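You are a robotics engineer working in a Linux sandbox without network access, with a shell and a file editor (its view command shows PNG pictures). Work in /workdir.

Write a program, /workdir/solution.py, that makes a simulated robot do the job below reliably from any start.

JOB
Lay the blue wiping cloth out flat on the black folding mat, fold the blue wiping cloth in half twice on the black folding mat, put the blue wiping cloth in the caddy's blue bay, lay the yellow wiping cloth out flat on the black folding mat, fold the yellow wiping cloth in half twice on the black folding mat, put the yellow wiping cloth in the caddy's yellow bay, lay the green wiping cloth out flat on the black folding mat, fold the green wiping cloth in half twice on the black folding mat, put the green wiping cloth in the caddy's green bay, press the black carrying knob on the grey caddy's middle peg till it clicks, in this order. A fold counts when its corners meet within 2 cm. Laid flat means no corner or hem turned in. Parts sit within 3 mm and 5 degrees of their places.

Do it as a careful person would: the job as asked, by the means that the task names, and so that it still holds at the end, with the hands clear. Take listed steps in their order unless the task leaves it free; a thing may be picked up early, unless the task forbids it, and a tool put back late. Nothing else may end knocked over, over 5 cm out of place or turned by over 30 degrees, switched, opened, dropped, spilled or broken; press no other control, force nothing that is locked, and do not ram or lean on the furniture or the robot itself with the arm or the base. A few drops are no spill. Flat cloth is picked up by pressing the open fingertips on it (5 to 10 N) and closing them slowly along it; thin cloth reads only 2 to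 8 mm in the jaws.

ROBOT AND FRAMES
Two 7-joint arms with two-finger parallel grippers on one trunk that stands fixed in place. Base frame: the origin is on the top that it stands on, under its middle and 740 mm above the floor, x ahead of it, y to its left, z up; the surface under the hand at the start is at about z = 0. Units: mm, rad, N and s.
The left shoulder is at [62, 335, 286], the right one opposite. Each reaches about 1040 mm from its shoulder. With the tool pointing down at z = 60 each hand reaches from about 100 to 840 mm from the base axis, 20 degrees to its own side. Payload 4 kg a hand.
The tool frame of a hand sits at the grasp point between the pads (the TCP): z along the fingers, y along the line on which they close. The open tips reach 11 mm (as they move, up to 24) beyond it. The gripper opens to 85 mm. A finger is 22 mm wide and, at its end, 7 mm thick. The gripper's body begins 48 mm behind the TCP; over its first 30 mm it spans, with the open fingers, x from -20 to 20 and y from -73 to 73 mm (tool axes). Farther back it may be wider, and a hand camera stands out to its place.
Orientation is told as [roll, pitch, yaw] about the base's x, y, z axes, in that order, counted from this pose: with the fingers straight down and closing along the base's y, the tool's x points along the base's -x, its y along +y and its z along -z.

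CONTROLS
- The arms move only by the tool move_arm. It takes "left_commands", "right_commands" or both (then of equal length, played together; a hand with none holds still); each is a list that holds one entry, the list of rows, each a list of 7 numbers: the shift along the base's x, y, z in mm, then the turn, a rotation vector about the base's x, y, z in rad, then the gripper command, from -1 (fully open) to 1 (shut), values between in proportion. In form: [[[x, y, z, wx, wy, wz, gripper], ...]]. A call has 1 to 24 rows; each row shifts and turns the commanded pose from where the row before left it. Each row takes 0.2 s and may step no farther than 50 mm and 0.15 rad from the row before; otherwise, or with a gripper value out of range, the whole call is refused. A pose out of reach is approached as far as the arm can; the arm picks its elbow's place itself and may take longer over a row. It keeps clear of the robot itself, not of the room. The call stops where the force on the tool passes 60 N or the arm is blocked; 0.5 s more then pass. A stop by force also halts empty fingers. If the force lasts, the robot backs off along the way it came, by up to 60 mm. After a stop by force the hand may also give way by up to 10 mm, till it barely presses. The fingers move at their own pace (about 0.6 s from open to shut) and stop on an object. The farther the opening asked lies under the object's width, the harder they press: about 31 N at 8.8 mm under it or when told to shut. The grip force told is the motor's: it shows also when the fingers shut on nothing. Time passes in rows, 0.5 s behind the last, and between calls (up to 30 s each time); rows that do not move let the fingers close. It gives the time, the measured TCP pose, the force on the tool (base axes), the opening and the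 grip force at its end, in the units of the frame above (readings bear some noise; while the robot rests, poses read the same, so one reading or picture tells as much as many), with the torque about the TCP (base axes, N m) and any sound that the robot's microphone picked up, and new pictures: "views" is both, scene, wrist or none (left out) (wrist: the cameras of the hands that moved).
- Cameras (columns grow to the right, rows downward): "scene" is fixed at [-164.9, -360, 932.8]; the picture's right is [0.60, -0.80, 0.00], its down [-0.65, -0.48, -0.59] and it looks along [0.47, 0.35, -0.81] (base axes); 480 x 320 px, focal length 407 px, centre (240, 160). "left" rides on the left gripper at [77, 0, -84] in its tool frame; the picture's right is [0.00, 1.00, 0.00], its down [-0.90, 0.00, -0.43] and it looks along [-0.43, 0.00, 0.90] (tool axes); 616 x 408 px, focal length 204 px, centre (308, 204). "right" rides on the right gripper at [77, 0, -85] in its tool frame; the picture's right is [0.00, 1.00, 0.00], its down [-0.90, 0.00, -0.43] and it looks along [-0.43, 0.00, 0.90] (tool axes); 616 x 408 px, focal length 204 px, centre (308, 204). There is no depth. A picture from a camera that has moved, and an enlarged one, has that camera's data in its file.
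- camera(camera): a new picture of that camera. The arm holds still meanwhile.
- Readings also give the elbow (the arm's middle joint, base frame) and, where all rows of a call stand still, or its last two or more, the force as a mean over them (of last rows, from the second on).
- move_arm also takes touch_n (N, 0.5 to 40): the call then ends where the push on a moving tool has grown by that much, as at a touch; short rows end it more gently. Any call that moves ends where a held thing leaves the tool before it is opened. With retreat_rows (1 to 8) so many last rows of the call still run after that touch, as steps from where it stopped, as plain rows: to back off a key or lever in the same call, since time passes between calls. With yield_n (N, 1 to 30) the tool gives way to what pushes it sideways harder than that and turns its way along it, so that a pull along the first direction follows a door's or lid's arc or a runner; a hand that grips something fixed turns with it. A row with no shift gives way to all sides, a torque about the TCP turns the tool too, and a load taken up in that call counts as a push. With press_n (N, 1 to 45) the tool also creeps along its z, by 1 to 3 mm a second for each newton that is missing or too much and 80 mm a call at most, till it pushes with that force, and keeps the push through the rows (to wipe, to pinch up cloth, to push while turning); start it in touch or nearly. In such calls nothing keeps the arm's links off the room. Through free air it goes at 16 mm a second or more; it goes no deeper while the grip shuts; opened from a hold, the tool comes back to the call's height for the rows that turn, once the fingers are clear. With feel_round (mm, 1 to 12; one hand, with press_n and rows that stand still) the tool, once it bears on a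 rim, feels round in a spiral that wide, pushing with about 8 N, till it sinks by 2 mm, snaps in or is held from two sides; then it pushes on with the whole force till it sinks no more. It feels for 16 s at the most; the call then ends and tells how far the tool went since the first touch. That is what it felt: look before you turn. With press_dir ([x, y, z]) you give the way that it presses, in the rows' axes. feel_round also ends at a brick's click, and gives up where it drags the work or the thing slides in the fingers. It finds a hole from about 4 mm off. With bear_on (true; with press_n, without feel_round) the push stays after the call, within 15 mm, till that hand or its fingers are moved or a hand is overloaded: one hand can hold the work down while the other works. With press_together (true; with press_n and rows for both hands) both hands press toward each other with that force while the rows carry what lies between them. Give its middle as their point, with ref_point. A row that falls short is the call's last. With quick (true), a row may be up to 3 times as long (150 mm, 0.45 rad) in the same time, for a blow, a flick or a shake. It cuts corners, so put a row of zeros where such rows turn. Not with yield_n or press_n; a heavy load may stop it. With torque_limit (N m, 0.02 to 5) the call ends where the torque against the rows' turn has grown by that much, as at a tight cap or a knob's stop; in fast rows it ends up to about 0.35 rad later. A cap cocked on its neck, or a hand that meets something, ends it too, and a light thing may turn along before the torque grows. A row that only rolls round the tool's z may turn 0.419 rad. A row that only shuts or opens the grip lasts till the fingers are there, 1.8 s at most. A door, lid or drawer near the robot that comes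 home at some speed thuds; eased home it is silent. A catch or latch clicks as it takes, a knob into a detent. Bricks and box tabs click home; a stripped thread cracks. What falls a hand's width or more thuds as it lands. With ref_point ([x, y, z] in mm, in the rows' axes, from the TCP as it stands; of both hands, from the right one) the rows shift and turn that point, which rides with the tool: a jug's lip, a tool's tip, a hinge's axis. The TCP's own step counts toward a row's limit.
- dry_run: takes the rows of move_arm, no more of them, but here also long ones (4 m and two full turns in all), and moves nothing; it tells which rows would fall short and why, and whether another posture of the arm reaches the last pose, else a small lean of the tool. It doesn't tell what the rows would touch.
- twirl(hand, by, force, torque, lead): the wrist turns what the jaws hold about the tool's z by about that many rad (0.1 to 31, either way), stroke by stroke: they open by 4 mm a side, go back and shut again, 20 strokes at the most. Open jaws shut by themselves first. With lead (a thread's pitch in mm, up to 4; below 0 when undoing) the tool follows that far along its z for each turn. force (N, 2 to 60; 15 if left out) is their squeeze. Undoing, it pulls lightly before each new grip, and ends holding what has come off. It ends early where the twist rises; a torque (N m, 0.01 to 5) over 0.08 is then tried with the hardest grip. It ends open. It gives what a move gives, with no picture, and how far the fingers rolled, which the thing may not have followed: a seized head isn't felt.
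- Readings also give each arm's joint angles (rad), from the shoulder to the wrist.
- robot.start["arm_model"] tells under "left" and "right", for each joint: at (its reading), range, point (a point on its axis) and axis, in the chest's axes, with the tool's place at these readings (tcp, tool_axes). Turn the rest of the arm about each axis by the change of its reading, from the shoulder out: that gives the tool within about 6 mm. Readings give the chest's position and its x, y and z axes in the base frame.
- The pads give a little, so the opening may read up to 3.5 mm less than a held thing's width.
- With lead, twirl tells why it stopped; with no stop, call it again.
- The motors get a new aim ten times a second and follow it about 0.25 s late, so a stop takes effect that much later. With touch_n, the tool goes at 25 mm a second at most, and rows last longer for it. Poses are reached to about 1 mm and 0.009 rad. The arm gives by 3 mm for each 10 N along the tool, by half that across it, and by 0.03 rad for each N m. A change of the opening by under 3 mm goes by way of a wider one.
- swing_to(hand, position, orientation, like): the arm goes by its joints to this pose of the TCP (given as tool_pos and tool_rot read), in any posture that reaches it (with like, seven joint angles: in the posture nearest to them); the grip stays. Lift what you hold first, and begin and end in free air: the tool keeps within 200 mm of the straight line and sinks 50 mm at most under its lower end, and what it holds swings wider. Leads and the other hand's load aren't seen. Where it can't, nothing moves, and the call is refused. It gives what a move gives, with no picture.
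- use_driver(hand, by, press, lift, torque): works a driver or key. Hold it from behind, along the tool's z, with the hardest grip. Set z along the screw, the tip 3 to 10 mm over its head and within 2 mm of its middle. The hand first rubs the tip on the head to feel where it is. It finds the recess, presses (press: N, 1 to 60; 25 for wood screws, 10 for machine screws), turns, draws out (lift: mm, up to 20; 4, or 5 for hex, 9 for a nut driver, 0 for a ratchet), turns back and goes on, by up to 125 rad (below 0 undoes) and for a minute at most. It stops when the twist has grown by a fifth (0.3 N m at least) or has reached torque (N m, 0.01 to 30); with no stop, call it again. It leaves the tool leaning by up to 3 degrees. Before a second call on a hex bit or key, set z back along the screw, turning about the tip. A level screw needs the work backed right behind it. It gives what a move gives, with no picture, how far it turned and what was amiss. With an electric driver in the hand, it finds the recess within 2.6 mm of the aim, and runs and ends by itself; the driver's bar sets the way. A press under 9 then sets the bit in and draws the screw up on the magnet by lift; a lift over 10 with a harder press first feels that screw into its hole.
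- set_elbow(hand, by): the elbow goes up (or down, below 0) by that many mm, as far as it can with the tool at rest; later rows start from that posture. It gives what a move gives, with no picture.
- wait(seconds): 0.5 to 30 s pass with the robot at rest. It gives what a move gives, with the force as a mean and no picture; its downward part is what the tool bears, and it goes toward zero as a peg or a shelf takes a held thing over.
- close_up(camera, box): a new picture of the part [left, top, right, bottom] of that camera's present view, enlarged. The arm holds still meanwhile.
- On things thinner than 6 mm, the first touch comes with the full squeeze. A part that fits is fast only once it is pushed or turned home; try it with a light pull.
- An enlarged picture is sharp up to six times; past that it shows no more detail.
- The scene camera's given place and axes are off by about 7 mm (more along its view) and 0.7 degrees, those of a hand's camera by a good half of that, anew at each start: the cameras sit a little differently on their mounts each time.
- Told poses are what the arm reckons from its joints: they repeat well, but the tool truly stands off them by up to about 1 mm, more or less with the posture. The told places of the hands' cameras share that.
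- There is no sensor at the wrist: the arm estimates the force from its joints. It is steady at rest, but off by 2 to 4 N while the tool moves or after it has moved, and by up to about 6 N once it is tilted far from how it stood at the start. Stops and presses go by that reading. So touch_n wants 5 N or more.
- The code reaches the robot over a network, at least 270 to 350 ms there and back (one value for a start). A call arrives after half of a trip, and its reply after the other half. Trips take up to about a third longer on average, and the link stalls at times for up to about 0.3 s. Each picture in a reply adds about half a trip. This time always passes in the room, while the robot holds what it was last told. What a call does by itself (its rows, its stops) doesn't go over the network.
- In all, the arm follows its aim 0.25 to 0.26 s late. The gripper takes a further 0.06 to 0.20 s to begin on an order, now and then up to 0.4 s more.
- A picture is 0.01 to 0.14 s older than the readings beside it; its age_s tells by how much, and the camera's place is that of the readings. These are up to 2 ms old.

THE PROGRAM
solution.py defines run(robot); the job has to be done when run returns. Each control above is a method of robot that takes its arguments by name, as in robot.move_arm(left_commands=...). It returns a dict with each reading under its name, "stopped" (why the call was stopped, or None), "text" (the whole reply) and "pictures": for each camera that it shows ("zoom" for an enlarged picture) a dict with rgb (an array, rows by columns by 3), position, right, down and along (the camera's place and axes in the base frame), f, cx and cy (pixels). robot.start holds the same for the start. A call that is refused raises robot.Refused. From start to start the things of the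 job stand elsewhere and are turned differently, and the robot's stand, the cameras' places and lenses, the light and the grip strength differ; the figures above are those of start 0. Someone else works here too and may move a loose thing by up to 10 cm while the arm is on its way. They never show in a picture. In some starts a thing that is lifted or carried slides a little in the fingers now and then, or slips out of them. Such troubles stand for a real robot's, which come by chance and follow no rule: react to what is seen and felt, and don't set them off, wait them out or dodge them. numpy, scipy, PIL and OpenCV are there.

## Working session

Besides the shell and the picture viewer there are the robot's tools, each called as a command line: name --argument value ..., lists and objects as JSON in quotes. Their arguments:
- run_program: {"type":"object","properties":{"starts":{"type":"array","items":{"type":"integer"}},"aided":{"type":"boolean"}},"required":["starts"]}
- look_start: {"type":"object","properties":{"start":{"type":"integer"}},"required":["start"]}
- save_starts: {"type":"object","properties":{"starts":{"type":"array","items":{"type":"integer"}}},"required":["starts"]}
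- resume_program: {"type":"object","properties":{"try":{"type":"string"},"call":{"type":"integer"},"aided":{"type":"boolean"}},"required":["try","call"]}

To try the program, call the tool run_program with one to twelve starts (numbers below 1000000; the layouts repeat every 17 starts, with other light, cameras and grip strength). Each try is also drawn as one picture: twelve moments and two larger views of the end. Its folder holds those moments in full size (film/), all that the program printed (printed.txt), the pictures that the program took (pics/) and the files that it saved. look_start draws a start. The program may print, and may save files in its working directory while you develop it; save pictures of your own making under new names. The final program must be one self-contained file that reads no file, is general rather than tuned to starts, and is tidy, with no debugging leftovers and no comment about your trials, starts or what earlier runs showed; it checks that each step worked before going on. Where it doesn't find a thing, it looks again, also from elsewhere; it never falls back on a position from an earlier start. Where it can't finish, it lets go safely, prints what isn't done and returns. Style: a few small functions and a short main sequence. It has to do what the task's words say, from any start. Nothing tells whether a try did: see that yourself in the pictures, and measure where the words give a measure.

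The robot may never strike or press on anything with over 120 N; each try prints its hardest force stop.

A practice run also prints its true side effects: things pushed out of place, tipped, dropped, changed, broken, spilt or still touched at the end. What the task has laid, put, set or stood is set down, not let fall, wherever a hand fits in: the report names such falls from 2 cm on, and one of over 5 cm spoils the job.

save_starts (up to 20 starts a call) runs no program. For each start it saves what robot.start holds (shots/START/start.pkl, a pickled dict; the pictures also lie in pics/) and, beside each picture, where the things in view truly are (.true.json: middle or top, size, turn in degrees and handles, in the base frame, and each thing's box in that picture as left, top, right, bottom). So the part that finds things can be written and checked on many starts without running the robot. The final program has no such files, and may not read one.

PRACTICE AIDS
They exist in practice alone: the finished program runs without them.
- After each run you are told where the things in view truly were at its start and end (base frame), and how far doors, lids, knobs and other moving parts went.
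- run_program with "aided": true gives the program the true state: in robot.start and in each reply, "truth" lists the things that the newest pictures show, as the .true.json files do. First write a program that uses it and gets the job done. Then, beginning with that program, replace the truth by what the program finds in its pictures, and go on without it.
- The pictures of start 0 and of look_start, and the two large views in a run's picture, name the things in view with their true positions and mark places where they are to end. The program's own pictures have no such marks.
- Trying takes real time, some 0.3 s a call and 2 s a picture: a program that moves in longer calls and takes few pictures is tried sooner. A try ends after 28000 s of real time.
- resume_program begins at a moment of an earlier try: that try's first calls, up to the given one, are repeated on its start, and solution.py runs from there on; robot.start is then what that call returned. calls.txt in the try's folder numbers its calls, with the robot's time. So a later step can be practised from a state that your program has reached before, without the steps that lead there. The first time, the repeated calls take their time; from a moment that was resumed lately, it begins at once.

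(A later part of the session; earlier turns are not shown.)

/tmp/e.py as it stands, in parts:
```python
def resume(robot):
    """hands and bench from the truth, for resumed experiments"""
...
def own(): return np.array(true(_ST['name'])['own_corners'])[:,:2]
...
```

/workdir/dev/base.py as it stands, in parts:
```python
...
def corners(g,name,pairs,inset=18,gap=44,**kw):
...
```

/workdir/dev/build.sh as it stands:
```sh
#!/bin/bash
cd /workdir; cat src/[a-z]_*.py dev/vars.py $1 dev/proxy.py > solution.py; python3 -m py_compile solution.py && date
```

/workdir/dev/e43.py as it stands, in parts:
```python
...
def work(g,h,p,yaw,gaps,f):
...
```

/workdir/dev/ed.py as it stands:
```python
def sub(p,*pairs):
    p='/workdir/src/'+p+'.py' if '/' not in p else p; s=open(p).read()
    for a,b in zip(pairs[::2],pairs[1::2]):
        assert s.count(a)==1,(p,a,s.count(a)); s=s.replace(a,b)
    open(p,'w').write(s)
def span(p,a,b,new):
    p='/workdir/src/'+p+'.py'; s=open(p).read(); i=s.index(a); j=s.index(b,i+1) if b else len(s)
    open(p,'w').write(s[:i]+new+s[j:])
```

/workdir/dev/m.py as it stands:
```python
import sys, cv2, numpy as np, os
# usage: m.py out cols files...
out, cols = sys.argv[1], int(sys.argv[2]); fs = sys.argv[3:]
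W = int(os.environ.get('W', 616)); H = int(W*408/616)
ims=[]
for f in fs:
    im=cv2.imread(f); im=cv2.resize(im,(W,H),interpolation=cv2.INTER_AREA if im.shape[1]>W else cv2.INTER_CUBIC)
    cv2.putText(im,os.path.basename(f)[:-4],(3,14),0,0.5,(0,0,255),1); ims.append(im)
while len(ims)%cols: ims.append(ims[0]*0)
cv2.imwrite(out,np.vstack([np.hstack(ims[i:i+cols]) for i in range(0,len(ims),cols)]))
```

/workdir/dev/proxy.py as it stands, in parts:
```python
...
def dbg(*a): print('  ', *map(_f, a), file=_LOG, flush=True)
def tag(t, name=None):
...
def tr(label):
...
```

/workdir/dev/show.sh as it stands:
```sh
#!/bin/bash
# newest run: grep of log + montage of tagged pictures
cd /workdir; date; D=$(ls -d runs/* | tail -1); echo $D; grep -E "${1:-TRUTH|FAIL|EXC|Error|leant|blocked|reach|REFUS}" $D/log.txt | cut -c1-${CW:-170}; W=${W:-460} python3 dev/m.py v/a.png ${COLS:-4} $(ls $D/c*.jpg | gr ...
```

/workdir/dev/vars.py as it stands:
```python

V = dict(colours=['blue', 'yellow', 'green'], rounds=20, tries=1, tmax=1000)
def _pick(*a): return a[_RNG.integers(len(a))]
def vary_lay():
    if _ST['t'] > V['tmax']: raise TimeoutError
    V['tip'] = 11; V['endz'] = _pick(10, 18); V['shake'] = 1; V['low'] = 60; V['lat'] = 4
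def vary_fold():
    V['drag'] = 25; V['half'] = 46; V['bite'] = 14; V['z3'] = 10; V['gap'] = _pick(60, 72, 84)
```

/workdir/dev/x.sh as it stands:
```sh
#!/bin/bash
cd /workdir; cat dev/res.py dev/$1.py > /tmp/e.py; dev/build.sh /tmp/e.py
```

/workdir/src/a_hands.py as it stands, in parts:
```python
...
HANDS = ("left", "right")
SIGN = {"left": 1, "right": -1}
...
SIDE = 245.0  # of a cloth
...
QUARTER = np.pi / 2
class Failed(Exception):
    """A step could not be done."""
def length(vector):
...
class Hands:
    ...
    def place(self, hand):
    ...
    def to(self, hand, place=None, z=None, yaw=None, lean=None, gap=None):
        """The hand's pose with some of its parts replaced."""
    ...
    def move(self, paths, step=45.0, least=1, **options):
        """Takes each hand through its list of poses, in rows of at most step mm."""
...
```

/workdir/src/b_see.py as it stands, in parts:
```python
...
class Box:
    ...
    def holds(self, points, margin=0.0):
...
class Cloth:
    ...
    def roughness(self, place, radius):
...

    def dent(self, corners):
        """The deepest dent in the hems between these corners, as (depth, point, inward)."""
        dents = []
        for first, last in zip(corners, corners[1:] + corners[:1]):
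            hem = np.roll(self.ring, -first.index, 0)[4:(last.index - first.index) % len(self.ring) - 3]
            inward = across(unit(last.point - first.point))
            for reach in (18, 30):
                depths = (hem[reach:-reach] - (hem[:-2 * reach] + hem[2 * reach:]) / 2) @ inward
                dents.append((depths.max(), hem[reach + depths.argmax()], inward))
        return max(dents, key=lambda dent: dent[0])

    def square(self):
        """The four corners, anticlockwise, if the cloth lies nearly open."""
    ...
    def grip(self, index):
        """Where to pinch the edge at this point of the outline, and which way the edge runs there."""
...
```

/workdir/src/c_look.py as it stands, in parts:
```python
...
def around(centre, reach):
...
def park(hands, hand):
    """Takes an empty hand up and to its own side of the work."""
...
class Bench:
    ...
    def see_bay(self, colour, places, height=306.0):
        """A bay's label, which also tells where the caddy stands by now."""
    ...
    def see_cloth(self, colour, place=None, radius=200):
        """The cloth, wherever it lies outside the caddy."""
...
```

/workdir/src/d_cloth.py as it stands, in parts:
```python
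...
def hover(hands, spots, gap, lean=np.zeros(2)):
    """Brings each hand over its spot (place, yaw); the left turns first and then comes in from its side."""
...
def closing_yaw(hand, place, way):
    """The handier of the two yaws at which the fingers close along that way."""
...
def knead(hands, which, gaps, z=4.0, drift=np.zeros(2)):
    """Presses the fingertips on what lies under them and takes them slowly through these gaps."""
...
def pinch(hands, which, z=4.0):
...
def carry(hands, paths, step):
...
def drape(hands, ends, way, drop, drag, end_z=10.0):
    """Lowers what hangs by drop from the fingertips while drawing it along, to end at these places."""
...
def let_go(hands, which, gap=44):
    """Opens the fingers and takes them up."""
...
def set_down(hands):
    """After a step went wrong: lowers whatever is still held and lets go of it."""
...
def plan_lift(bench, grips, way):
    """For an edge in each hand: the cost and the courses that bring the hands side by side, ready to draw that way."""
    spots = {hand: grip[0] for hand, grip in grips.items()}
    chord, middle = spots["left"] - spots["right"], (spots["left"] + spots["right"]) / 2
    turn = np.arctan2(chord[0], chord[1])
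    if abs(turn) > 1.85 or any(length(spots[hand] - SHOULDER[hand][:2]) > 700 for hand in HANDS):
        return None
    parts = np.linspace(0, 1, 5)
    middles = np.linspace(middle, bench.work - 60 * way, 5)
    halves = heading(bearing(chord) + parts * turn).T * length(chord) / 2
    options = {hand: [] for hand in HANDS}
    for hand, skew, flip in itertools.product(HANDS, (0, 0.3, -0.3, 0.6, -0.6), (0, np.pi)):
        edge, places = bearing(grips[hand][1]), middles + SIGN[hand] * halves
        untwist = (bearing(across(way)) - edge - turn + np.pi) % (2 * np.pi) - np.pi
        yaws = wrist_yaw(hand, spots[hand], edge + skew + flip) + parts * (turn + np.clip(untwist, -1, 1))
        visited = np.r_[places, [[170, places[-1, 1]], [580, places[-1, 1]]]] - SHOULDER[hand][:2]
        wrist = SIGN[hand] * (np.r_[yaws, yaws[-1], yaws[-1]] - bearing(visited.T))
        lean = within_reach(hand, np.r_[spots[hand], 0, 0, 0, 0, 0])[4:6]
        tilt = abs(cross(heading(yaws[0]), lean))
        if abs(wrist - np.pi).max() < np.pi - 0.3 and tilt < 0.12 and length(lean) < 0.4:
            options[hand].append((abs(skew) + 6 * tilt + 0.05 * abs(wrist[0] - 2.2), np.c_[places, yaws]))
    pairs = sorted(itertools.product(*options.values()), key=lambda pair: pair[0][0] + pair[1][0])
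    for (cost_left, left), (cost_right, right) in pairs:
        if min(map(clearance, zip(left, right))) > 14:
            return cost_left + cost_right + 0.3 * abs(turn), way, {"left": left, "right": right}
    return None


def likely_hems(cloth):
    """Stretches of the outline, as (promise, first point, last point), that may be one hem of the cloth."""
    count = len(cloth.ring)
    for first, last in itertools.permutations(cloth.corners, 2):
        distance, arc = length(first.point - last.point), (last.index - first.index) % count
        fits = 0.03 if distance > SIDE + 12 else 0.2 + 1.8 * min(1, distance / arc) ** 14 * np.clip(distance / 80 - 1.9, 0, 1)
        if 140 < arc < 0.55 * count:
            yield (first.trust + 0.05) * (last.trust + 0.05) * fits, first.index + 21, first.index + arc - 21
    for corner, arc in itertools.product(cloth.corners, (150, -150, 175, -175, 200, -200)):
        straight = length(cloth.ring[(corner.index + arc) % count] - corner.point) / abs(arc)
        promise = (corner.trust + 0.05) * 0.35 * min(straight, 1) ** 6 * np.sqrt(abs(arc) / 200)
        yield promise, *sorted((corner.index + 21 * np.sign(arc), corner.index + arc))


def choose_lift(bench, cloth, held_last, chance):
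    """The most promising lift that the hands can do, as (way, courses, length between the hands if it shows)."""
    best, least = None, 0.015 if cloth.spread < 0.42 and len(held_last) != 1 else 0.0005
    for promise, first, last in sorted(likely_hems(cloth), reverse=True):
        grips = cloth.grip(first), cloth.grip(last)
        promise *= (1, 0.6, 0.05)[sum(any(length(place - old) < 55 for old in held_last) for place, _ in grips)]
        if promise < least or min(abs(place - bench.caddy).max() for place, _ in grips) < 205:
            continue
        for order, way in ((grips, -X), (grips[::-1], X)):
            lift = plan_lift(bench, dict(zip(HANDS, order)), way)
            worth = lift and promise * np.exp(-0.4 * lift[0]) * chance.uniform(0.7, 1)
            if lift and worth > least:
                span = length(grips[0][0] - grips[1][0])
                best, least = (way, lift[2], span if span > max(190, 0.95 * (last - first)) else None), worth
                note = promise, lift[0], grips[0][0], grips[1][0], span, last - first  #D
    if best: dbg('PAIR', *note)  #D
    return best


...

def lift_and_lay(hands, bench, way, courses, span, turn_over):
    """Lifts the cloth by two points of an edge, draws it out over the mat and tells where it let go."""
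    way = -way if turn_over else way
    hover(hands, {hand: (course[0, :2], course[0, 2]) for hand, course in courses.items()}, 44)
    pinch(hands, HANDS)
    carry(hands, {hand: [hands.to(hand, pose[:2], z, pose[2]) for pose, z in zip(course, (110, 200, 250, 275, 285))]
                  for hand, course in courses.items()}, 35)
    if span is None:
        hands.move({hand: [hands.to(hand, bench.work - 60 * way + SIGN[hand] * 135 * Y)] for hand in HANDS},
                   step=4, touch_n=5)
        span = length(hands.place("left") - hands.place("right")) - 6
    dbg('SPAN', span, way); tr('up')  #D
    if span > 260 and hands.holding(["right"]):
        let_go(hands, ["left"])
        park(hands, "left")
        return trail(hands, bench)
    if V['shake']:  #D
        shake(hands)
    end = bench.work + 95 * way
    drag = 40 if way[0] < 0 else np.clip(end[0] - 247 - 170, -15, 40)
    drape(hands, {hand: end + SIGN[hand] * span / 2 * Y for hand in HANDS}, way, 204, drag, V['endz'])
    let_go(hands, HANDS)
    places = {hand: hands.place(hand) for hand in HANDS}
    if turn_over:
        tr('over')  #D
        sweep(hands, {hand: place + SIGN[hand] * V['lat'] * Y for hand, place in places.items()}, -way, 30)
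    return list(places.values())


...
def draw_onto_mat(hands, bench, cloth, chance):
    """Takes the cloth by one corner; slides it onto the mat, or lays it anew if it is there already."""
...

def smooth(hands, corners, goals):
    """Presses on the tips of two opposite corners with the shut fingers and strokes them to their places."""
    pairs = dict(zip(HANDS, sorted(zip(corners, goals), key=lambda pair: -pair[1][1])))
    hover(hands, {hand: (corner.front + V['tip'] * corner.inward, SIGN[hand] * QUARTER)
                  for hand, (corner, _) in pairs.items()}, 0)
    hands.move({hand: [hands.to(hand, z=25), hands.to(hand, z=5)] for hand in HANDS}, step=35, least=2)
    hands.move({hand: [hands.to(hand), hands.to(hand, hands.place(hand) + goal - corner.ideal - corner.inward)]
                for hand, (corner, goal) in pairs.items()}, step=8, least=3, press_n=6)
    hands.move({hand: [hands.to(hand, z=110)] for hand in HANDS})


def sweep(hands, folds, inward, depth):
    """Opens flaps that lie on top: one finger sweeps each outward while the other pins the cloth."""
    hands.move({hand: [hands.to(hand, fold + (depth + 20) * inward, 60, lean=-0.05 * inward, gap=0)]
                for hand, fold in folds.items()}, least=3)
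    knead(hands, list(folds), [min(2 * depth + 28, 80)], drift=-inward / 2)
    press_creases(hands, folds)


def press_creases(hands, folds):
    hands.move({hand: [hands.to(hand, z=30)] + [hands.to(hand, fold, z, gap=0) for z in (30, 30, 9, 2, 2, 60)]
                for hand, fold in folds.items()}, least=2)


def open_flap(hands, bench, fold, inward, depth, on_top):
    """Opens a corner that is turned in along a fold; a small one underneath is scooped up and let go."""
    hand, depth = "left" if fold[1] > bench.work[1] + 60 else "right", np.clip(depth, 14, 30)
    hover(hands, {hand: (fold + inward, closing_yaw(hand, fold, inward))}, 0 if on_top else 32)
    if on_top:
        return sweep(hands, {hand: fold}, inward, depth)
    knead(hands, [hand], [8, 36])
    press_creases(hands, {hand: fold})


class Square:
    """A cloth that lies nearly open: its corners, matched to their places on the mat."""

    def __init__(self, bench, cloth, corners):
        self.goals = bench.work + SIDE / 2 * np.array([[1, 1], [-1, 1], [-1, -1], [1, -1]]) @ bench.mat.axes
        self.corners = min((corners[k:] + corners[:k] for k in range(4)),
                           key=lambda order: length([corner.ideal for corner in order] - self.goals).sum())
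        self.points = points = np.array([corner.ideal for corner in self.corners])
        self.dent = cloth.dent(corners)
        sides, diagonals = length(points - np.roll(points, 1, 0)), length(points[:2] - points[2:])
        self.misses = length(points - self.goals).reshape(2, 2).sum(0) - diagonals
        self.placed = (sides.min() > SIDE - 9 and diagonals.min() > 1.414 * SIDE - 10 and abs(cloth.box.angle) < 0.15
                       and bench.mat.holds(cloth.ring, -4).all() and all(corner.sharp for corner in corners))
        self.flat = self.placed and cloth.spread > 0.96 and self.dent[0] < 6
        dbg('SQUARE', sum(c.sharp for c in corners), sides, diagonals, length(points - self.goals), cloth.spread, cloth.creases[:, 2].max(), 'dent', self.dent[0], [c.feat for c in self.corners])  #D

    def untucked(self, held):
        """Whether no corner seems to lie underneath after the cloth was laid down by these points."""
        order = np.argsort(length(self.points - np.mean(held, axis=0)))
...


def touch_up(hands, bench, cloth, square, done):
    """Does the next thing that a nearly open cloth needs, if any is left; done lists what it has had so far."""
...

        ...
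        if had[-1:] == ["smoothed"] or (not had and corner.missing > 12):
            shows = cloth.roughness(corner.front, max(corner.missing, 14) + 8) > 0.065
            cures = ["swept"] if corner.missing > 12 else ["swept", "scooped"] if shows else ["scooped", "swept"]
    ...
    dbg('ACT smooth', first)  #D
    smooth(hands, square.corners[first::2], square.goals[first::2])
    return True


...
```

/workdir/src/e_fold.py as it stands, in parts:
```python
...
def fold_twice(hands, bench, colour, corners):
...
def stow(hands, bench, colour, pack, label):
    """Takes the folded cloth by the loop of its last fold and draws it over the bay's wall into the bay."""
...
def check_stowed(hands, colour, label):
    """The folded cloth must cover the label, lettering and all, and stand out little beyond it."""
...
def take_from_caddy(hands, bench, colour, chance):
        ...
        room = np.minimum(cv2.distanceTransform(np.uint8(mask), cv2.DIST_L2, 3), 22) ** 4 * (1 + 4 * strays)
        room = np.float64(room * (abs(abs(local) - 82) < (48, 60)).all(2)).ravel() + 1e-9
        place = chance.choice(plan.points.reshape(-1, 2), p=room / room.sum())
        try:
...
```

```bash
cd /workdir && CW=130 W=400 COLS=4 dev/show.sh "TRUTH|ACT|FAIL|EXC|Error|HELD|SPAN|TEXT"
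```

```text
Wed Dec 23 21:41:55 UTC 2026
runs/047_start10
   TRUTH blue start [[448,81,2],[451,-146,22],[257,-164,3],[268,20,3]] open 0.87 top 22 spread 310 c [342,-54,5] t 0
   SPAN 172.23 [-1,-0]
   TRUTH blue up [[305,31,301],[306,-187,282],[308,-229,119],[295,-8,95]] open 0.13 top 307 spread 260 c [297,-98,211] t 178
   TRUTH blue over [[240,45,9],[281,-170,13],[417,-210,17],[409,18,14]] open 0.76 top 27 spread 310 c [313,-88,6] t 193
   TRUTH blue see [[237,41,8],[231,-178,22],[417,-210,17],[412,18,14]] open 0.85 top 24 spread 308 c [308,-89,5] t 209
   ACT top 2 12 1
   TRUTH blue see [[237,41,8],[225,-182,11],[417,-209,17],[412,18,14]] open 0.85 top 17 spread 308 c [308,-88,4] t 235
   ACT smooth 0
   TRUTH blue see [[287,49,7],[276,-177,12],[465,-165,17],[470,59,11]] open 0.79 top 17 spread 305 c [359,-63,4] t 252
   ACT under 2 1 1
   TRUTH blue see [[286,44,6],[272,-184,11],[459,-176,17],[466,49,11]] open 0.80 top 17 spread 303 c [353,-72,4] t 266
   ACT smooth 1
   TRUTH blue see [[263,41,4],[278,-190,15],[469,-198,11],[445,36,12]] open 0.83 top 15 spread 315 c [344,-81,4] t 281
   ACT smooth 0
   TRUTH blue see [[299,50,5],[262,-178,12],[458,-201,12],[479,36,12]] open 0.84 top 13 spread 304 c [356,-74,4] t 296
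   ACT smooth 1
   TRUTH blue see [[266,37,7],[283,-191,15],[476,-196,9],[446,40,12]] open 0.82 top 15 spread 313 c [348,-81,4] t 311
   ACT smooth 0
   EXC Traceback (most recent call last):
```

View /workdir/v/a.png

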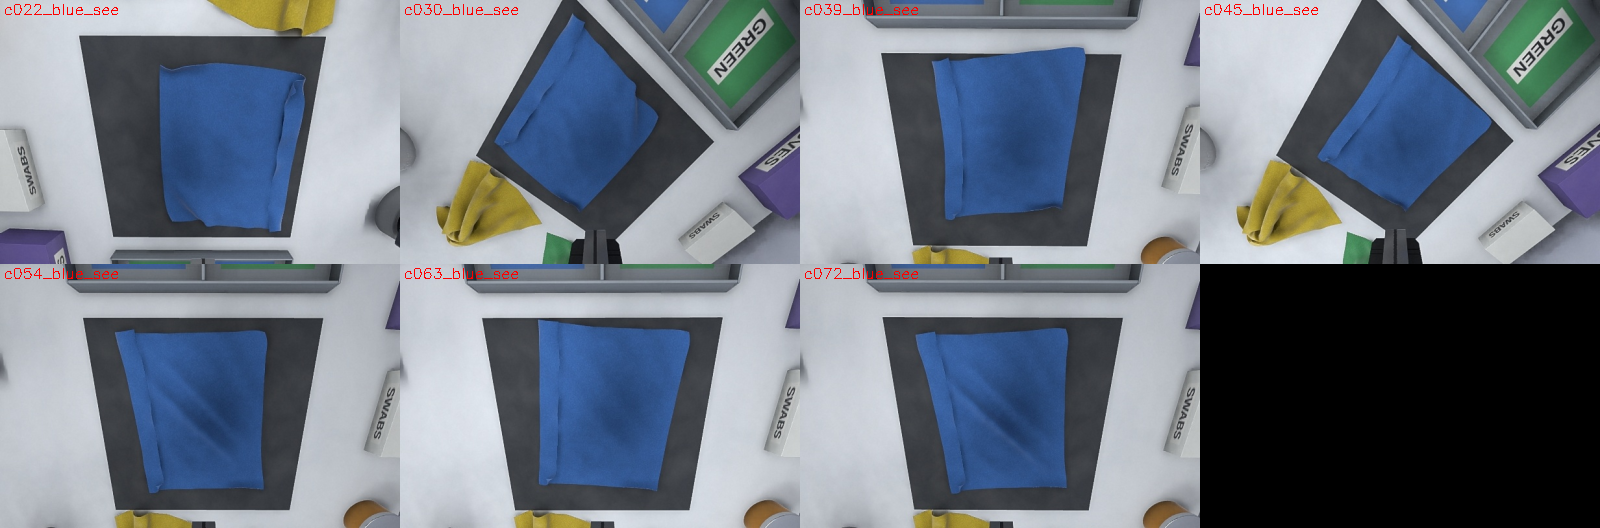

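```bash
cd /workdir; cat > dev/e48.py <<'E'
V['cal']=dict(right=[-4.9,2.1,1.0],left=[-1.5,3.3,4.8])
def run(robot):
    g,b=resume(robot); tr('start'); ch=np.random.default_rng(0)
    for k in (0,1):
        tag('see'); cl=b.see_cloth('blue'); tr('see'); sq=Square(b,cl,cl.square())
        smooth(g,sq.corners[k::2],sq.goals[k::2])
    tag('see'); cl=b.see_cloth('blue'); tr('see'); sq=Square(b,cl,cl.square()); c=sq.corners[1]
    open_flap(g,b,c.front,c.inward,14,False)
    tag('see'); cl=b.see_cloth('blue'); tr('see'); sq=Square(b,cl,cl.square())
    lift=plan_lift(b,{'left':cl.grip(sq.corners[0].index-21),'right':cl.grip(sq.corners[3].index+21)},X); courses=lift[2]
    span=length(courses['left'][0,:2]-courses['right'][0,:2])
    hover(g,{h:(c[0,:2],c[0,2]) for h,c in courses.items()},44); pinch(g,HANDS)
    carry(g,{h:[g.to(h,p[:2],z,p[2]) for p,z in zip(c,(110,200,250,275,285))] for h,c in courses.items()},35); tr('up')
    for x,z in ((120,235),(135,200),(200,150),(270,95),(300,80),(330,65),(360,55),(390,45),(420,35),(455,12)):
        carry(g,{h:[g.to(h,[x,-88+SIGN[h]*span/2],z)] for h in HANDS},15); tr(f'x{x}')
    let_go(g,HANDS); tag('see'); b.see_cloth('blue'); tr('see')
E
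dev/x.sh e48
```

```text
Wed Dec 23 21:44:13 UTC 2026
```

resume_program --try "045_start10" --call 54 --aided true

```text
start 10: the program ran to its end; ended at 191 s after 14 calls; force stops 1, the hardest at 63 N; side effects: none; picture: runs/048_start10/film.png
truly, at the start (base frame, mm): blue wiping cloth middle [326.0, -63.0, 16.0], its own corners [[389.0, 8.0, 3.0], [378.0, -103.0, 3.0], [307.0, -188.0, 3.0], [291.0, -23.0, 5.0]], 41% lying open; black folding mat top [360.0, -95.0, 2.0], turned -90.0 degrees; caddy's blue bay top [278.0, 166.0, 4.0], turned -90.0 degrees; yellow wiping cloth middle [254.0, -357.0, 15.0], its own corners [[184.0, -376.0, 25.0], [223.0, -452.0, 1.0], [373.0, -290.0, 2.0], [204.0, -260.0, 1.0]], 42% lying open; caddy's yellow bay top [278.0, 331.0, 4.0], turned -90.0 degrees; green wiping cloth middle [505.0, -365.0, 17.0], its own corners [[393.0, -302.0, 1.0], [545.0, -318.0, 1.0], [592.0, -353.0, 1.0], [546.0, -482.0, 1.0]], 39% lying open; caddy's green bay top [443.0, 166.0, 4.0], turned -90.0 degrees; black carrying knob middle [480.0, 354.0, 29.0], turned 91.0 degrees; glove box middle [670.0, 140.0, 30.0], turned -93.0 degrees; swab box middle [670.0, -70.0, 23.0], turned -91.0 degrees; grey caddy middle [360.0, 248.0, 27.0], turned -90.0 degrees; hand paste tin middle [670.0, -260.0, 30.0], turned -90.0 degrees
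truly, at the end (base frame, mm): blue wiping cloth middle [331.0, -78.0, 4.0], its own corners [[426.0, 65.0, 3.0], [450.0, -158.0, 22.0], [244.0, -206.0, 3.0], [253.0, -7.0, 3.0]], 90% lying open; black folding mat top [360.0, -95.0, 2.0], turned -90.0 degrees; caddy's blue bay top [278.0, 165.0, 4.0], turned -90.0 degrees; yellow wiping cloth middle [254.0, -357.0, 15.0], its own corners [[184.0, -376.0, 25.0], [223.0, -452.0, 1.0], [373.0, -290.0, 2.0], [204.0, -260.0, 1.0]], 42% lying open; caddy's yellow bay top [278.0, 330.0, 4.0], turned -90.0 degrees; green wiping cloth middle [505.0, -365.0, 17.0], its own corners [[393.0, -302.0, 1.0], [545.0, -318.0, 1.0], [592.0, -353.0, 1.0], [546.0, -482.0, 1.0]], 39% lying open; caddy's green bay top [443.0, 165.0, 4.0], turned -90.0 degrees; black carrying knob middle [480.0, 354.0, 29.0], turned 91.0 degrees; grey caddy middle [360.0, 248.0, 27.0], turned -90.0 degrees; glove box middle [670.0, 140.0, 30.0], turned -93.0 degrees; swab box middle [670.0, -70.0, 23.0], turned -91.0 degrees
              key=lambda order: length([corner.ideal for corner in order] - self.goals).sum())
                       ^^^^^^^^^^^^^^^^^^^^^^^^^^^^^^^^^^^^^^^^^^^^^^^^^^^^^^^^^^^^^^^^^^^^^^^^^^^^^^^^
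  File "solution.py", line 753, in <genexpr>
    self.corners = min((corners[k:] + corners[:k] for k in range(4)),
                        ~~~~~~~^^^^
TypeError: 'NoneType' object is not subscriptable
```

```bash
cd /workdir && CW=100 W=320 COLS=5 dev/show.sh "TRUTH|ACT|FAIL|EXC|Error|HELD|SPAN|TEXT"; grep -B1 -E "x120|x135|x200" runs/048*/log.txt | grep '^#'
```

```text
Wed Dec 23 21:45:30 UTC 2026
runs/048_start10
   TRUTH blue start [[448,81,2],[451,-146,22],[257,-164,3],[268,20,3]] open 0.87 top 22 spread 310 c
   TRUTH blue see [[448,81,2],[451,-146,22],[257,-164,3],[268,20,3]] open 0.87 top 22 spread 310 c [
   TEXT stopped in row 4 (left hand): the force on the tool passed its limit at 63 N (the readings a
   TRUTH blue see [[426,65,3],[450,-158,22],[244,-206,3],[253,-7,3]] open 0.90 top 22 spread 326 c [
   EXC Traceback (most recent call last):
TypeError: 'NoneType' object is not subscriptable
```

View /workdir/v/a.png

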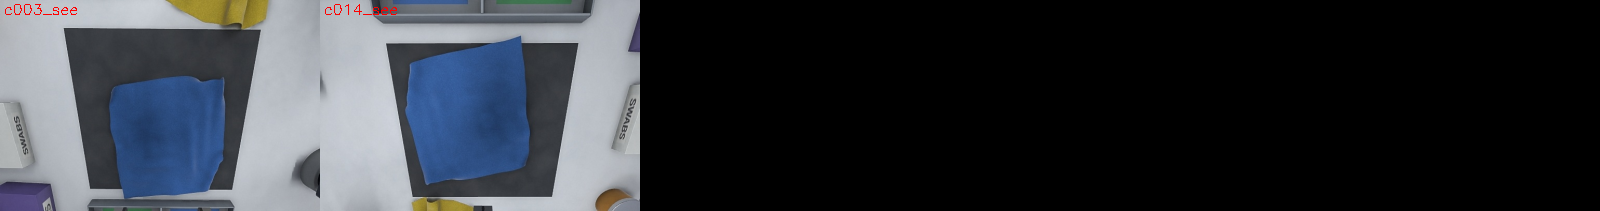

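```bash
cd /workdir && python3 - <<'E'
exec(open('dev/ed.py').read())
sub('d_cloth','def smooth(hands, corners, goals):','def smooth(hands, bench, corners, goals):','''    pairs = dict(zip(HANDS, sorted(zip(corners, goals), key=lambda pair: -pair[1][1])))
    hover(hands, {hand: (corner.front + V['tip'] * corner.inward, SIGN[hand] * QUARTER)
                  for hand, (corner, _) in pairs.items()}, 0)
''','''    def on_mat(corner):
        places = corner.front + np.arange(11, 120)[:, None] * corner.inward
        return places[bench.mat.holds(places, -3).argmax()]

    pairs = dict(zip(HANDS, sorted(zip(corners, goals), key=lambda pair: -pair[1][1])))
    hover(hands, {hand: (on_mat(corner), SIGN[hand] * QUARTER) for hand, (corner, _) in pairs.items()}, 0)
''','smooth(hands, square.corners','smooth(hands, bench, square.corners')
s=open('dev/e48.py').read()
i=s.index('    for k in (0,1)'); j=s.index('    span=')
s=s[:i]+'''    tag('see'); cl=b.see_cloth('blue'); sq=Square(b,cl,cl.square()); smooth(g,b,sq.corners[1::2],sq.goals[1::2])
    cl=b.see_cloth('blue'); tr('see'); c=min(cl.corners,key=lambda c:length(c.point-[240,35]))
    open_flap(g,b,c.front,c.inward,14,False)
    cl=b.see_cloth('blue'); tr('see'); k=[int(length(cl.ring-p).argmin()) for p in own()]
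    lift=plan_lift(b,{'left':cl.grip(k[0]-21),'right':cl.grip(k[1]+21)},X); courses=lift[2]
'''+s[j:]
open('dev/e48.py','w').write(s)
E
dev/x.sh e48
```

```text
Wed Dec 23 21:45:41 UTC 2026
```

resume_program --try "045_start10" --call 54 --aided true

```text
start 10: the program ran to its end; ended at 256 s after 45 calls; force stops 0; side effects: none; picture: runs/049_start10/film.png
truly, at the start (base frame, mm): blue wiping cloth middle [326.0, -63.0, 16.0], its own corners [[389.0, 8.0, 3.0], [378.0, -103.0, 3.0], [307.0, -188.0, 3.0], [291.0, -23.0, 5.0]], 41% lying open; black folding mat top [360.0, -95.0, 2.0], turned -90.0 degrees; caddy's blue bay top [278.0, 166.0, 4.0], turned -90.0 degrees; yellow wiping cloth middle [254.0, -357.0, 15.0], its own corners [[184.0, -376.0, 25.0], [223.0, -452.0, 1.0], [373.0, -290.0, 2.0], [204.0, -260.0, 1.0]], 42% lying open; caddy's yellow bay top [278.0, 331.0, 4.0], turned -90.0 degrees; green wiping cloth middle [505.0, -365.0, 17.0], its own corners [[393.0, -302.0, 1.0], [545.0, -318.0, 1.0], [592.0, -353.0, 1.0], [546.0, -482.0, 1.0]], 39% lying open; caddy's green bay top [443.0, 166.0, 4.0], turned -90.0 degrees; black carrying knob middle [480.0, 354.0, 29.0], turned 91.0 degrees; glove box middle [670.0, 140.0, 30.0], turned -93.0 degrees; swab box middle [670.0, -70.0, 23.0], turned -91.0 degrees; grey caddy middle [360.0, 248.0, 27.0], turned -90.0 degrees; hand paste tin middle [670.0, -260.0, 30.0], turned -90.0 degrees
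truly, at the end (base frame, mm): blue wiping cloth middle [362.0, -87.0, 4.0], its own corners [[478.0, 30.0, 3.0], [460.0, -191.0, 14.0], [243.0, -203.0, 9.0], [242.0, 33.0, 3.0]], 93% lying open; black folding mat top [360.0, -95.0, 2.0], turned -90.0 degrees; caddy's blue bay top [278.0, 166.0, 4.0], turned -90.0 degrees; yellow wiping cloth middle [254.0, -357.0, 15.0], its own corners [[184.0, -376.0, 25.0], [223.0, -452.0, 1.0], [373.0, -290.0, 2.0], [204.0, -260.0, 1.0]], 42% lying open; caddy's yellow bay top [278.0, 331.0, 4.0], turned -90.0 degrees; green wiping cloth middle [505.0, -365.0, 17.0], its own corners [[393.0, -302.0, 1.0], [545.0, -318.0, 1.0], [592.0, -353.0, 1.0], [546.0, -482.0, 1.0]], 39% lying open; caddy's green bay top [443.0, 166.0, 4.0], turned -90.0 degrees; black carrying knob middle [480.0, 354.0, 29.0], turned 91.0 degrees; grey caddy middle [360.0, 248.0, 27.0], turned -90.0 degrees; glove box middle [670.0, 140.0, 30.0], turned -93.0 degrees; swab box middle [670.0, -70.0, 23.0], turned -91.0 degrees
```

```bash
cd /workdir && CW=100 W=320 COLS=5 dev/show.sh "TRUTH|ACT|FAIL|EXC|Error|HELD|SPAN|TEXT"; grep -B1 -E "x120|x135|x200" runs/049*/log.txt | grep '^#'
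```

```text
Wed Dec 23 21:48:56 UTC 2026
runs/049_start10
   TRUTH blue start [[448,81,2],[451,-146,22],[257,-164,3],[268,20,3]] open 0.87 top 22 spread 310 c
   TRUTH blue see [[440,37,4],[463,-188,12],[265,-191,3],[261,1,4]] open 0.85 top 21 spread 287 c [3
   TRUTH blue see [[439,39,4],[459,-182,12],[264,-189,3],[260,0,3]] open 0.86 top 19 spread 287 c [3
   TRUTH blue up [[300,32,282],[300,-188,290],[309,-199,75],[325,12,88]] open 0.11 top 302 spread 23
   TRUTH blue x120 [[120,29,236],[119,-190,242],[121,-200,27],[135,10,40]] open 0.12 top 254 spread 
   TRUTH blue x135 [[136,29,201],[134,-190,207],[135,-203,1],[151,6,12]] open 0.14 top 219 spread 23
   TRUTH blue x200 [[200,29,150],[200,-190,157],[127,-211,4],[157,2,3]] open 0.37 top 169 spread 250
   TRUTH blue x270 [[271,29,95],[269,-190,102],[127,-211,6],[158,1,2]] open 0.64 top 114 spread 279 
   TRUTH blue x300 [[301,30,81],[300,-190,88],[129,-208,6],[164,0,3]] open 0.73 top 100 spread 293 c
   TRUTH blue x330 [[332,28,66],[330,-190,72],[145,-205,6],[177,-1,4]] open 0.78 top 84 spread 298 c
   TRUTH blue x360 [[361,29,55],[360,-190,63],[168,-205,6],[194,0,4]] open 0.80 top 75 spread 303 c 
   TRUTH blue x390 [[391,29,46],[390,-190,53],[194,-206,9],[188,29,1]] open 0.84 top 65 spread 306 c
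   TRUTH blue x420 [[421,29,36],[419,-190,42],[216,-204,9],[213,32,3]] open 0.86 top 54 spread 310 c
   TRUTH blue x455 [[456,30,11],[455,-190,19],[243,-203,9],[242,33,3]] open 0.87 top 31 spread 315 c
   TRUTH blue see [[478,30,3],[460,-191,14],[243,-203,9],[242,33,3]] open 0.93 top 17 spread 330 c [
#32 [120] t=234.1 move_ see l=[119,7,259] y1.6 F[0,-2,0] o=2.1/30.9 e[93,291] r=[119,-183,258] y1.6 F[1,0,0] o=2.1/16.1 e[-27,-439]
#33 [126] t=235.7 move_ see l=[135,7,224] y1.6 F[0,0,0] o=2.1/30.5 e[107,272] r=[135,-183,224] y1.6 F[0,0,1] o=2.1/16.1 e[-7,-412]
#34 [134] t=238.5 move_ see l=[199,7,174] y1.6 F[0,0,-1] o=2.1/30.7 e[140,238] r=[201,-183,174] y1.6 F[0,-1,0] o=2.1/16.2 e[49,-347]
```

View /workdir/v/a.png

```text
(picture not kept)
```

```bash
cd /workdir; python3 dev/sum.py 045 | python3 -c "
import sys,re,numpy as np
T=sys.stdin.read(); R=[(float(a),int(e),int(s),int(sp),float(b)) for a,e,s,sp,b in re.findall(r'(?= ([\d.]+) (?:Q\d )?li:(\d+),(\d) s(\d+) \|\S+ ([\d.]+))',T)]
R=np.array(R)
for lo,hi in ((0,.36),(.36,.5),(.5,.85),(.85,1.1)):
  for k,vs in ((2,(0,1)),(1,(10,18))):
    print(lo,'shake' if k==2 else 'endz',[(v,int(m.sum()),round(R[m,4].mean(),2)) for v in vs for m in [(R[:,0]>=lo)&(R[:,0]<hi)&(R[:,k]==v)]])
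" | sed 's/np.float64//g'; python3 - <<'E'
exec(open('/workdir/dev/ed.py').read())
sub('d_cloth','''def lift_and_lay(hands, bench, way, courses, span, turn_over):
    """Lifts the cloth by two points of an edge, draws it out over the mat and tells where it let go."""
    way = -way if turn_over else way
''','''def lift_and_lay(hands, bench, way, courses, span):
    """Lifts the cloth by two points of an edge, lays it out and tells where it let go.

    The lower hem lands beside the mat, whose edge then catches and opens whatever is tucked under."""
''','''    places = {hand: hands.place(hand) for hand in HANDS}
    if turn_over:
        tr('over')  #D
        sweep(hands, {hand: place + SIGN[hand] * V['lat'] * Y for hand, place in places.items()}, -way, 30)
    return list(places.values())
''','''    return [hands.place(hand) for hand in HANDS]
''','''    end = bench.work + 95 * way
    drag = 40 if way[0] < 0 else np.clip(end[0] - 247 - 170, -15, 40)
    drape(hands, {hand: end + SIGN[hand] * span / 2 * Y for hand in HANDS}, way, 204, drag, V['endz'])
''','''    landing = (bench.mat.centre - bench.work) @ way - bench.mat.size[0] / 2 - 50
    for course in ([(landing, 245), (landing, 200)],
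                   [(landing + 65, 150), (landing + 135, 90), (landing + 185, 52), (65, 35), (100, V['endz'])]):
        carry(hands, {hand: [hands.to(hand, bench.work + ahead * way + SIGN[hand] * span / 2 * Y, z)
                             for ahead, z in course] for hand in HANDS}, 22)
''','''[[170, places[-1, 1]], [580, places[-1, 1]]]''','''[places[-1] - 180 * way, places[-1] + 160 * way]''',
'''def sweep(hands, folds, inward, depth):
    """Opens flaps that lie on top: one finger sweeps each outward while the other pins the cloth."""
    hands.move({hand: [hands.to(hand, fold + (depth + 20) * inward, 60, lean=-0.05 * inward, gap=0)]
                for hand, fold in folds.items()}, least=3)
    knead(hands, list(folds), [min(2 * depth + 28, 80)], drift=-inward / 2)
    press_creases(hands, folds)


def press_creases(hands, folds):
    hands.move({hand: [hands.to(hand, z=30)] + [hands.to(hand, fold, z, gap=0) for z in (30, 30, 9, 2, 2, 60)]
                for hand, fold in folds.items()}, least=2)


''','',
'''        fits = 0.03 if distance > SIDE + 12 else 0.2 + 1.8 * min(1, distance / arc) ** 14 * np.clip(distance / 80 - 1.9, 0, 1)
''','''        full = np.interp(distance, (152, 215, 236), (0, 0.45, 1))
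        fits = 0.03 if distance > SIDE + 12 else 0.2 + 1.8 * min(1, distance / arc) ** 14 * full
''','(1, 0.6, 0.05)[','(1, 0.6, 0.05 if cloth.spread < 0.85 else 0.3)[')
span('d_cloth','def open_flap','class Square','''def open_flap(hands, bench, corner, on_top):
    """Opens a corner that is turned in, and presses its crease flat.

    A flap on top is swept out by one finger while the other pins the cloth. A small one underneath is scooped up,
    and stays behind when the fingers open again."""
    fold, inward, depth = corner.front, corner.inward, np.clip(corner.missing, 14, 30)
    hand = "left" if fold[1] > bench.work[1] + 60 else "right"
    yaw = closing_yaw(hand, fold, inward)
    if on_top:
        hover(hands, {hand: (fold + (depth + 20) * inward, yaw)}, 0, -0.05 * inward)
        knead(hands, [hand], [min(2 * depth + 28, 80)], drift=-inward / 2)
    else:
        hover(hands, {hand: (fold + inward, yaw)}, 32)
        knead(hands, [hand], [8, 36])
    hands.move({hand: [hands.to(hand, z=30)] + [hands.to(hand, fold, z, gap=0) for z in (30, 30, 9, 2, 2, 60)]},
               least=2)


''')
span('d_cloth','def touch_up',None,'''def touch_up(hands, bench, cloth, square, done, chance):
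    """Does the next thing that a nearly open cloth needs, if any is left; done lists what it has had so far."""
    blunt = [slot for slot, corner in enumerate(square.corners) if not corner.sharp]
    for slot in blunt:
        corner, had = square.corners[slot], [deed for deed, slots in done if slot in slots]
        shows = cloth.roughness(corner.front, max(corner.missing, 14) + 8) > 0.065
        if had[-1:] == ["smoothed"] or (not had and shows and corner.missing > 12):
            cures = ["swept", "scooped"] if shows or chance.random() < 0.2 else ["scooped", "swept"]
            cure = next((cure for cure in cures if cure not in had), None)
            if not cure or (cure == "scooped" and corner.missing > 13):
                return False
            done.append((cure, [slot]))
            dbg('ACT', 'top' if cure == 'swept' else 'under', slot, int(corner.missing), int(shows))  #D
            open_flap(hands, bench, corner, cure == "swept")
            return True
    if len(done) > 11 or [deed for deed, _ in done[-3:]] == 3 * ["smoothed"]:
        return False
    first = max((0, 1), key=lambda k: square.misses[k] + 25 * (k in blunt or k + 2 in blunt)
                - 200 * (done[-1:] == [("smoothed", [k, k + 2])]))
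    done.append(("smoothed", [first, first + 2]))
    dbg('ACT smooth', first)  #D
    smooth(hands, bench, square.corners[first::2], square.goals[first::2])
    return True


def lay_flat(hands, bench, colour, chance):
    """Works on the cloth till it lies flat and square on the mat, and returns its corners."""
    done, held = [], []
    for _ in range(V['rounds']):
        tag(colour + '_see', colour)  #D
        cloth = bench.see_cloth(colour)
        corners = cloth.square()
        tr('see'); vary_lay(); tag('')  #D
        square = corners and Square(bench, cloth, corners)
        if square and square.flat:
            return square.points
        try:
            ready = square and (done or not held or square.untucked(cloth, held))
            if ready and touch_up(hands, bench, cloth, square, done, chance):
                continue
            lift = bench.mat.holds(cloth.centre, 10) and choose_lift(bench, cloth, [] if done else held, chance)
            dbg('ACT', *(('lift', V['endz'], V['shake']) if lift else ('draw', V['low'])))  #D
            done = []
            held = lift_and_lay(hands, bench, *lift) if lift else draw_onto_mat(hands, bench, cloth, chance)
        except (Failed, hands.robot.Refused) as trouble:
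            dbg('FAILED', trouble)  #D
            set_down(hands)
    raise Failed(f"the {colour} cloth would not lie flat")
''')
span('d_cloth','    def untucked','def touch_up','''    def untucked(self, cloth, held):
        """Whether nothing seems to lie underneath, where pressing would crease it, after a lay by these points."""
        def clean(hem, slack):
            corners = [self.corners[slot] for slot in hem]
            return (length(corners[0].ideal - corners[1].ideal) > SIDE - slack
                    and all(corner.sharp or cloth.shows_flap(corner) for corner in corners))

        order = np.argsort(length(self.points - np.mean(held, axis=0)))
        return cloth.spread > 0.88 and clean(order[2:], 11) and (clean(order[:2], 16) or length(held[0] - held[-1]) > 187)


''')
sub('d_cloth',"shows = cloth.roughness(corner.front, max(corner.missing, 14) + 8) > 0.065","shows = cloth.shows_flap(corner)")
sub('b_see','''    def dent(self''','''    def shows_flap(self, corner):
        return self.roughness(corner.front, max(corner.missing, 14) + 8) > 0.065

    def dent(self''')
E
cat > dev/skip.py <<'E'
V['tmax']=900
def dump(hands,bench,colour):
    for _ in range(3):
        try:
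            cl=bench.see_cloth(colour); hover(hands,{'left':(cl.centre,QUARTER)},70); pinch(hands,['left'])
            bay=bench.caddy+bench.bays[colour]*[1,1]
            carry(hands,{'left':[hands.to('left',z=230),hands.to('left',bay,230),hands.to('left',bay,50)]},45); let_go(hands,['left']); return
        except Failed: set_down(hands)
def put_away(hands,bench,colour,chance):
    try:
        c=lay_flat(hands,bench,colour,chance); vary_fold(); pack=fold_twice(hands,bench,colour,c)
        park(hands,'right'); label=bench.see_bay(colour, around(bench.caddy - 20 * Y, 70))
        label=stow(hands,bench,colour,pack,label)
    except Failed as e:
        dbg('FAILED',e); set_down(hands); return dump(hands,bench,colour)
    try: check_stowed(hands,colour,label)
    except Failed as e: dbg('FAILED',e)
E
sed -i "s/V\['shake'\] = 1/V['shake'] = _pick(0, 1)/" dev/vars.py; dev/build.sh dev/skip.py
```

```text
0 shake [(0, 20, (0.4)), (1, 15, (0.44))]
0 endz [(10, 19, (0.43)), (18, 16, (0.41))]
0.36 shake [(0, 27, (0.52)), (1, 21, (0.54))]
0.36 endz [(10, 29, (0.55)), (18, 19, (0.49))]
0.5 shake [(0, 20, (0.83)), (1, 16, (0.88))]
0.5 endz [(10, 22, (0.86)), (18, 14, (0.83))]
0.85 shake [(0, 18, (0.93)), (1, 11, (0.94))]
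0.85 endz [(10, 16, (0.94)), (18, 13, (0.93))]
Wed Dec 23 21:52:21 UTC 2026
```

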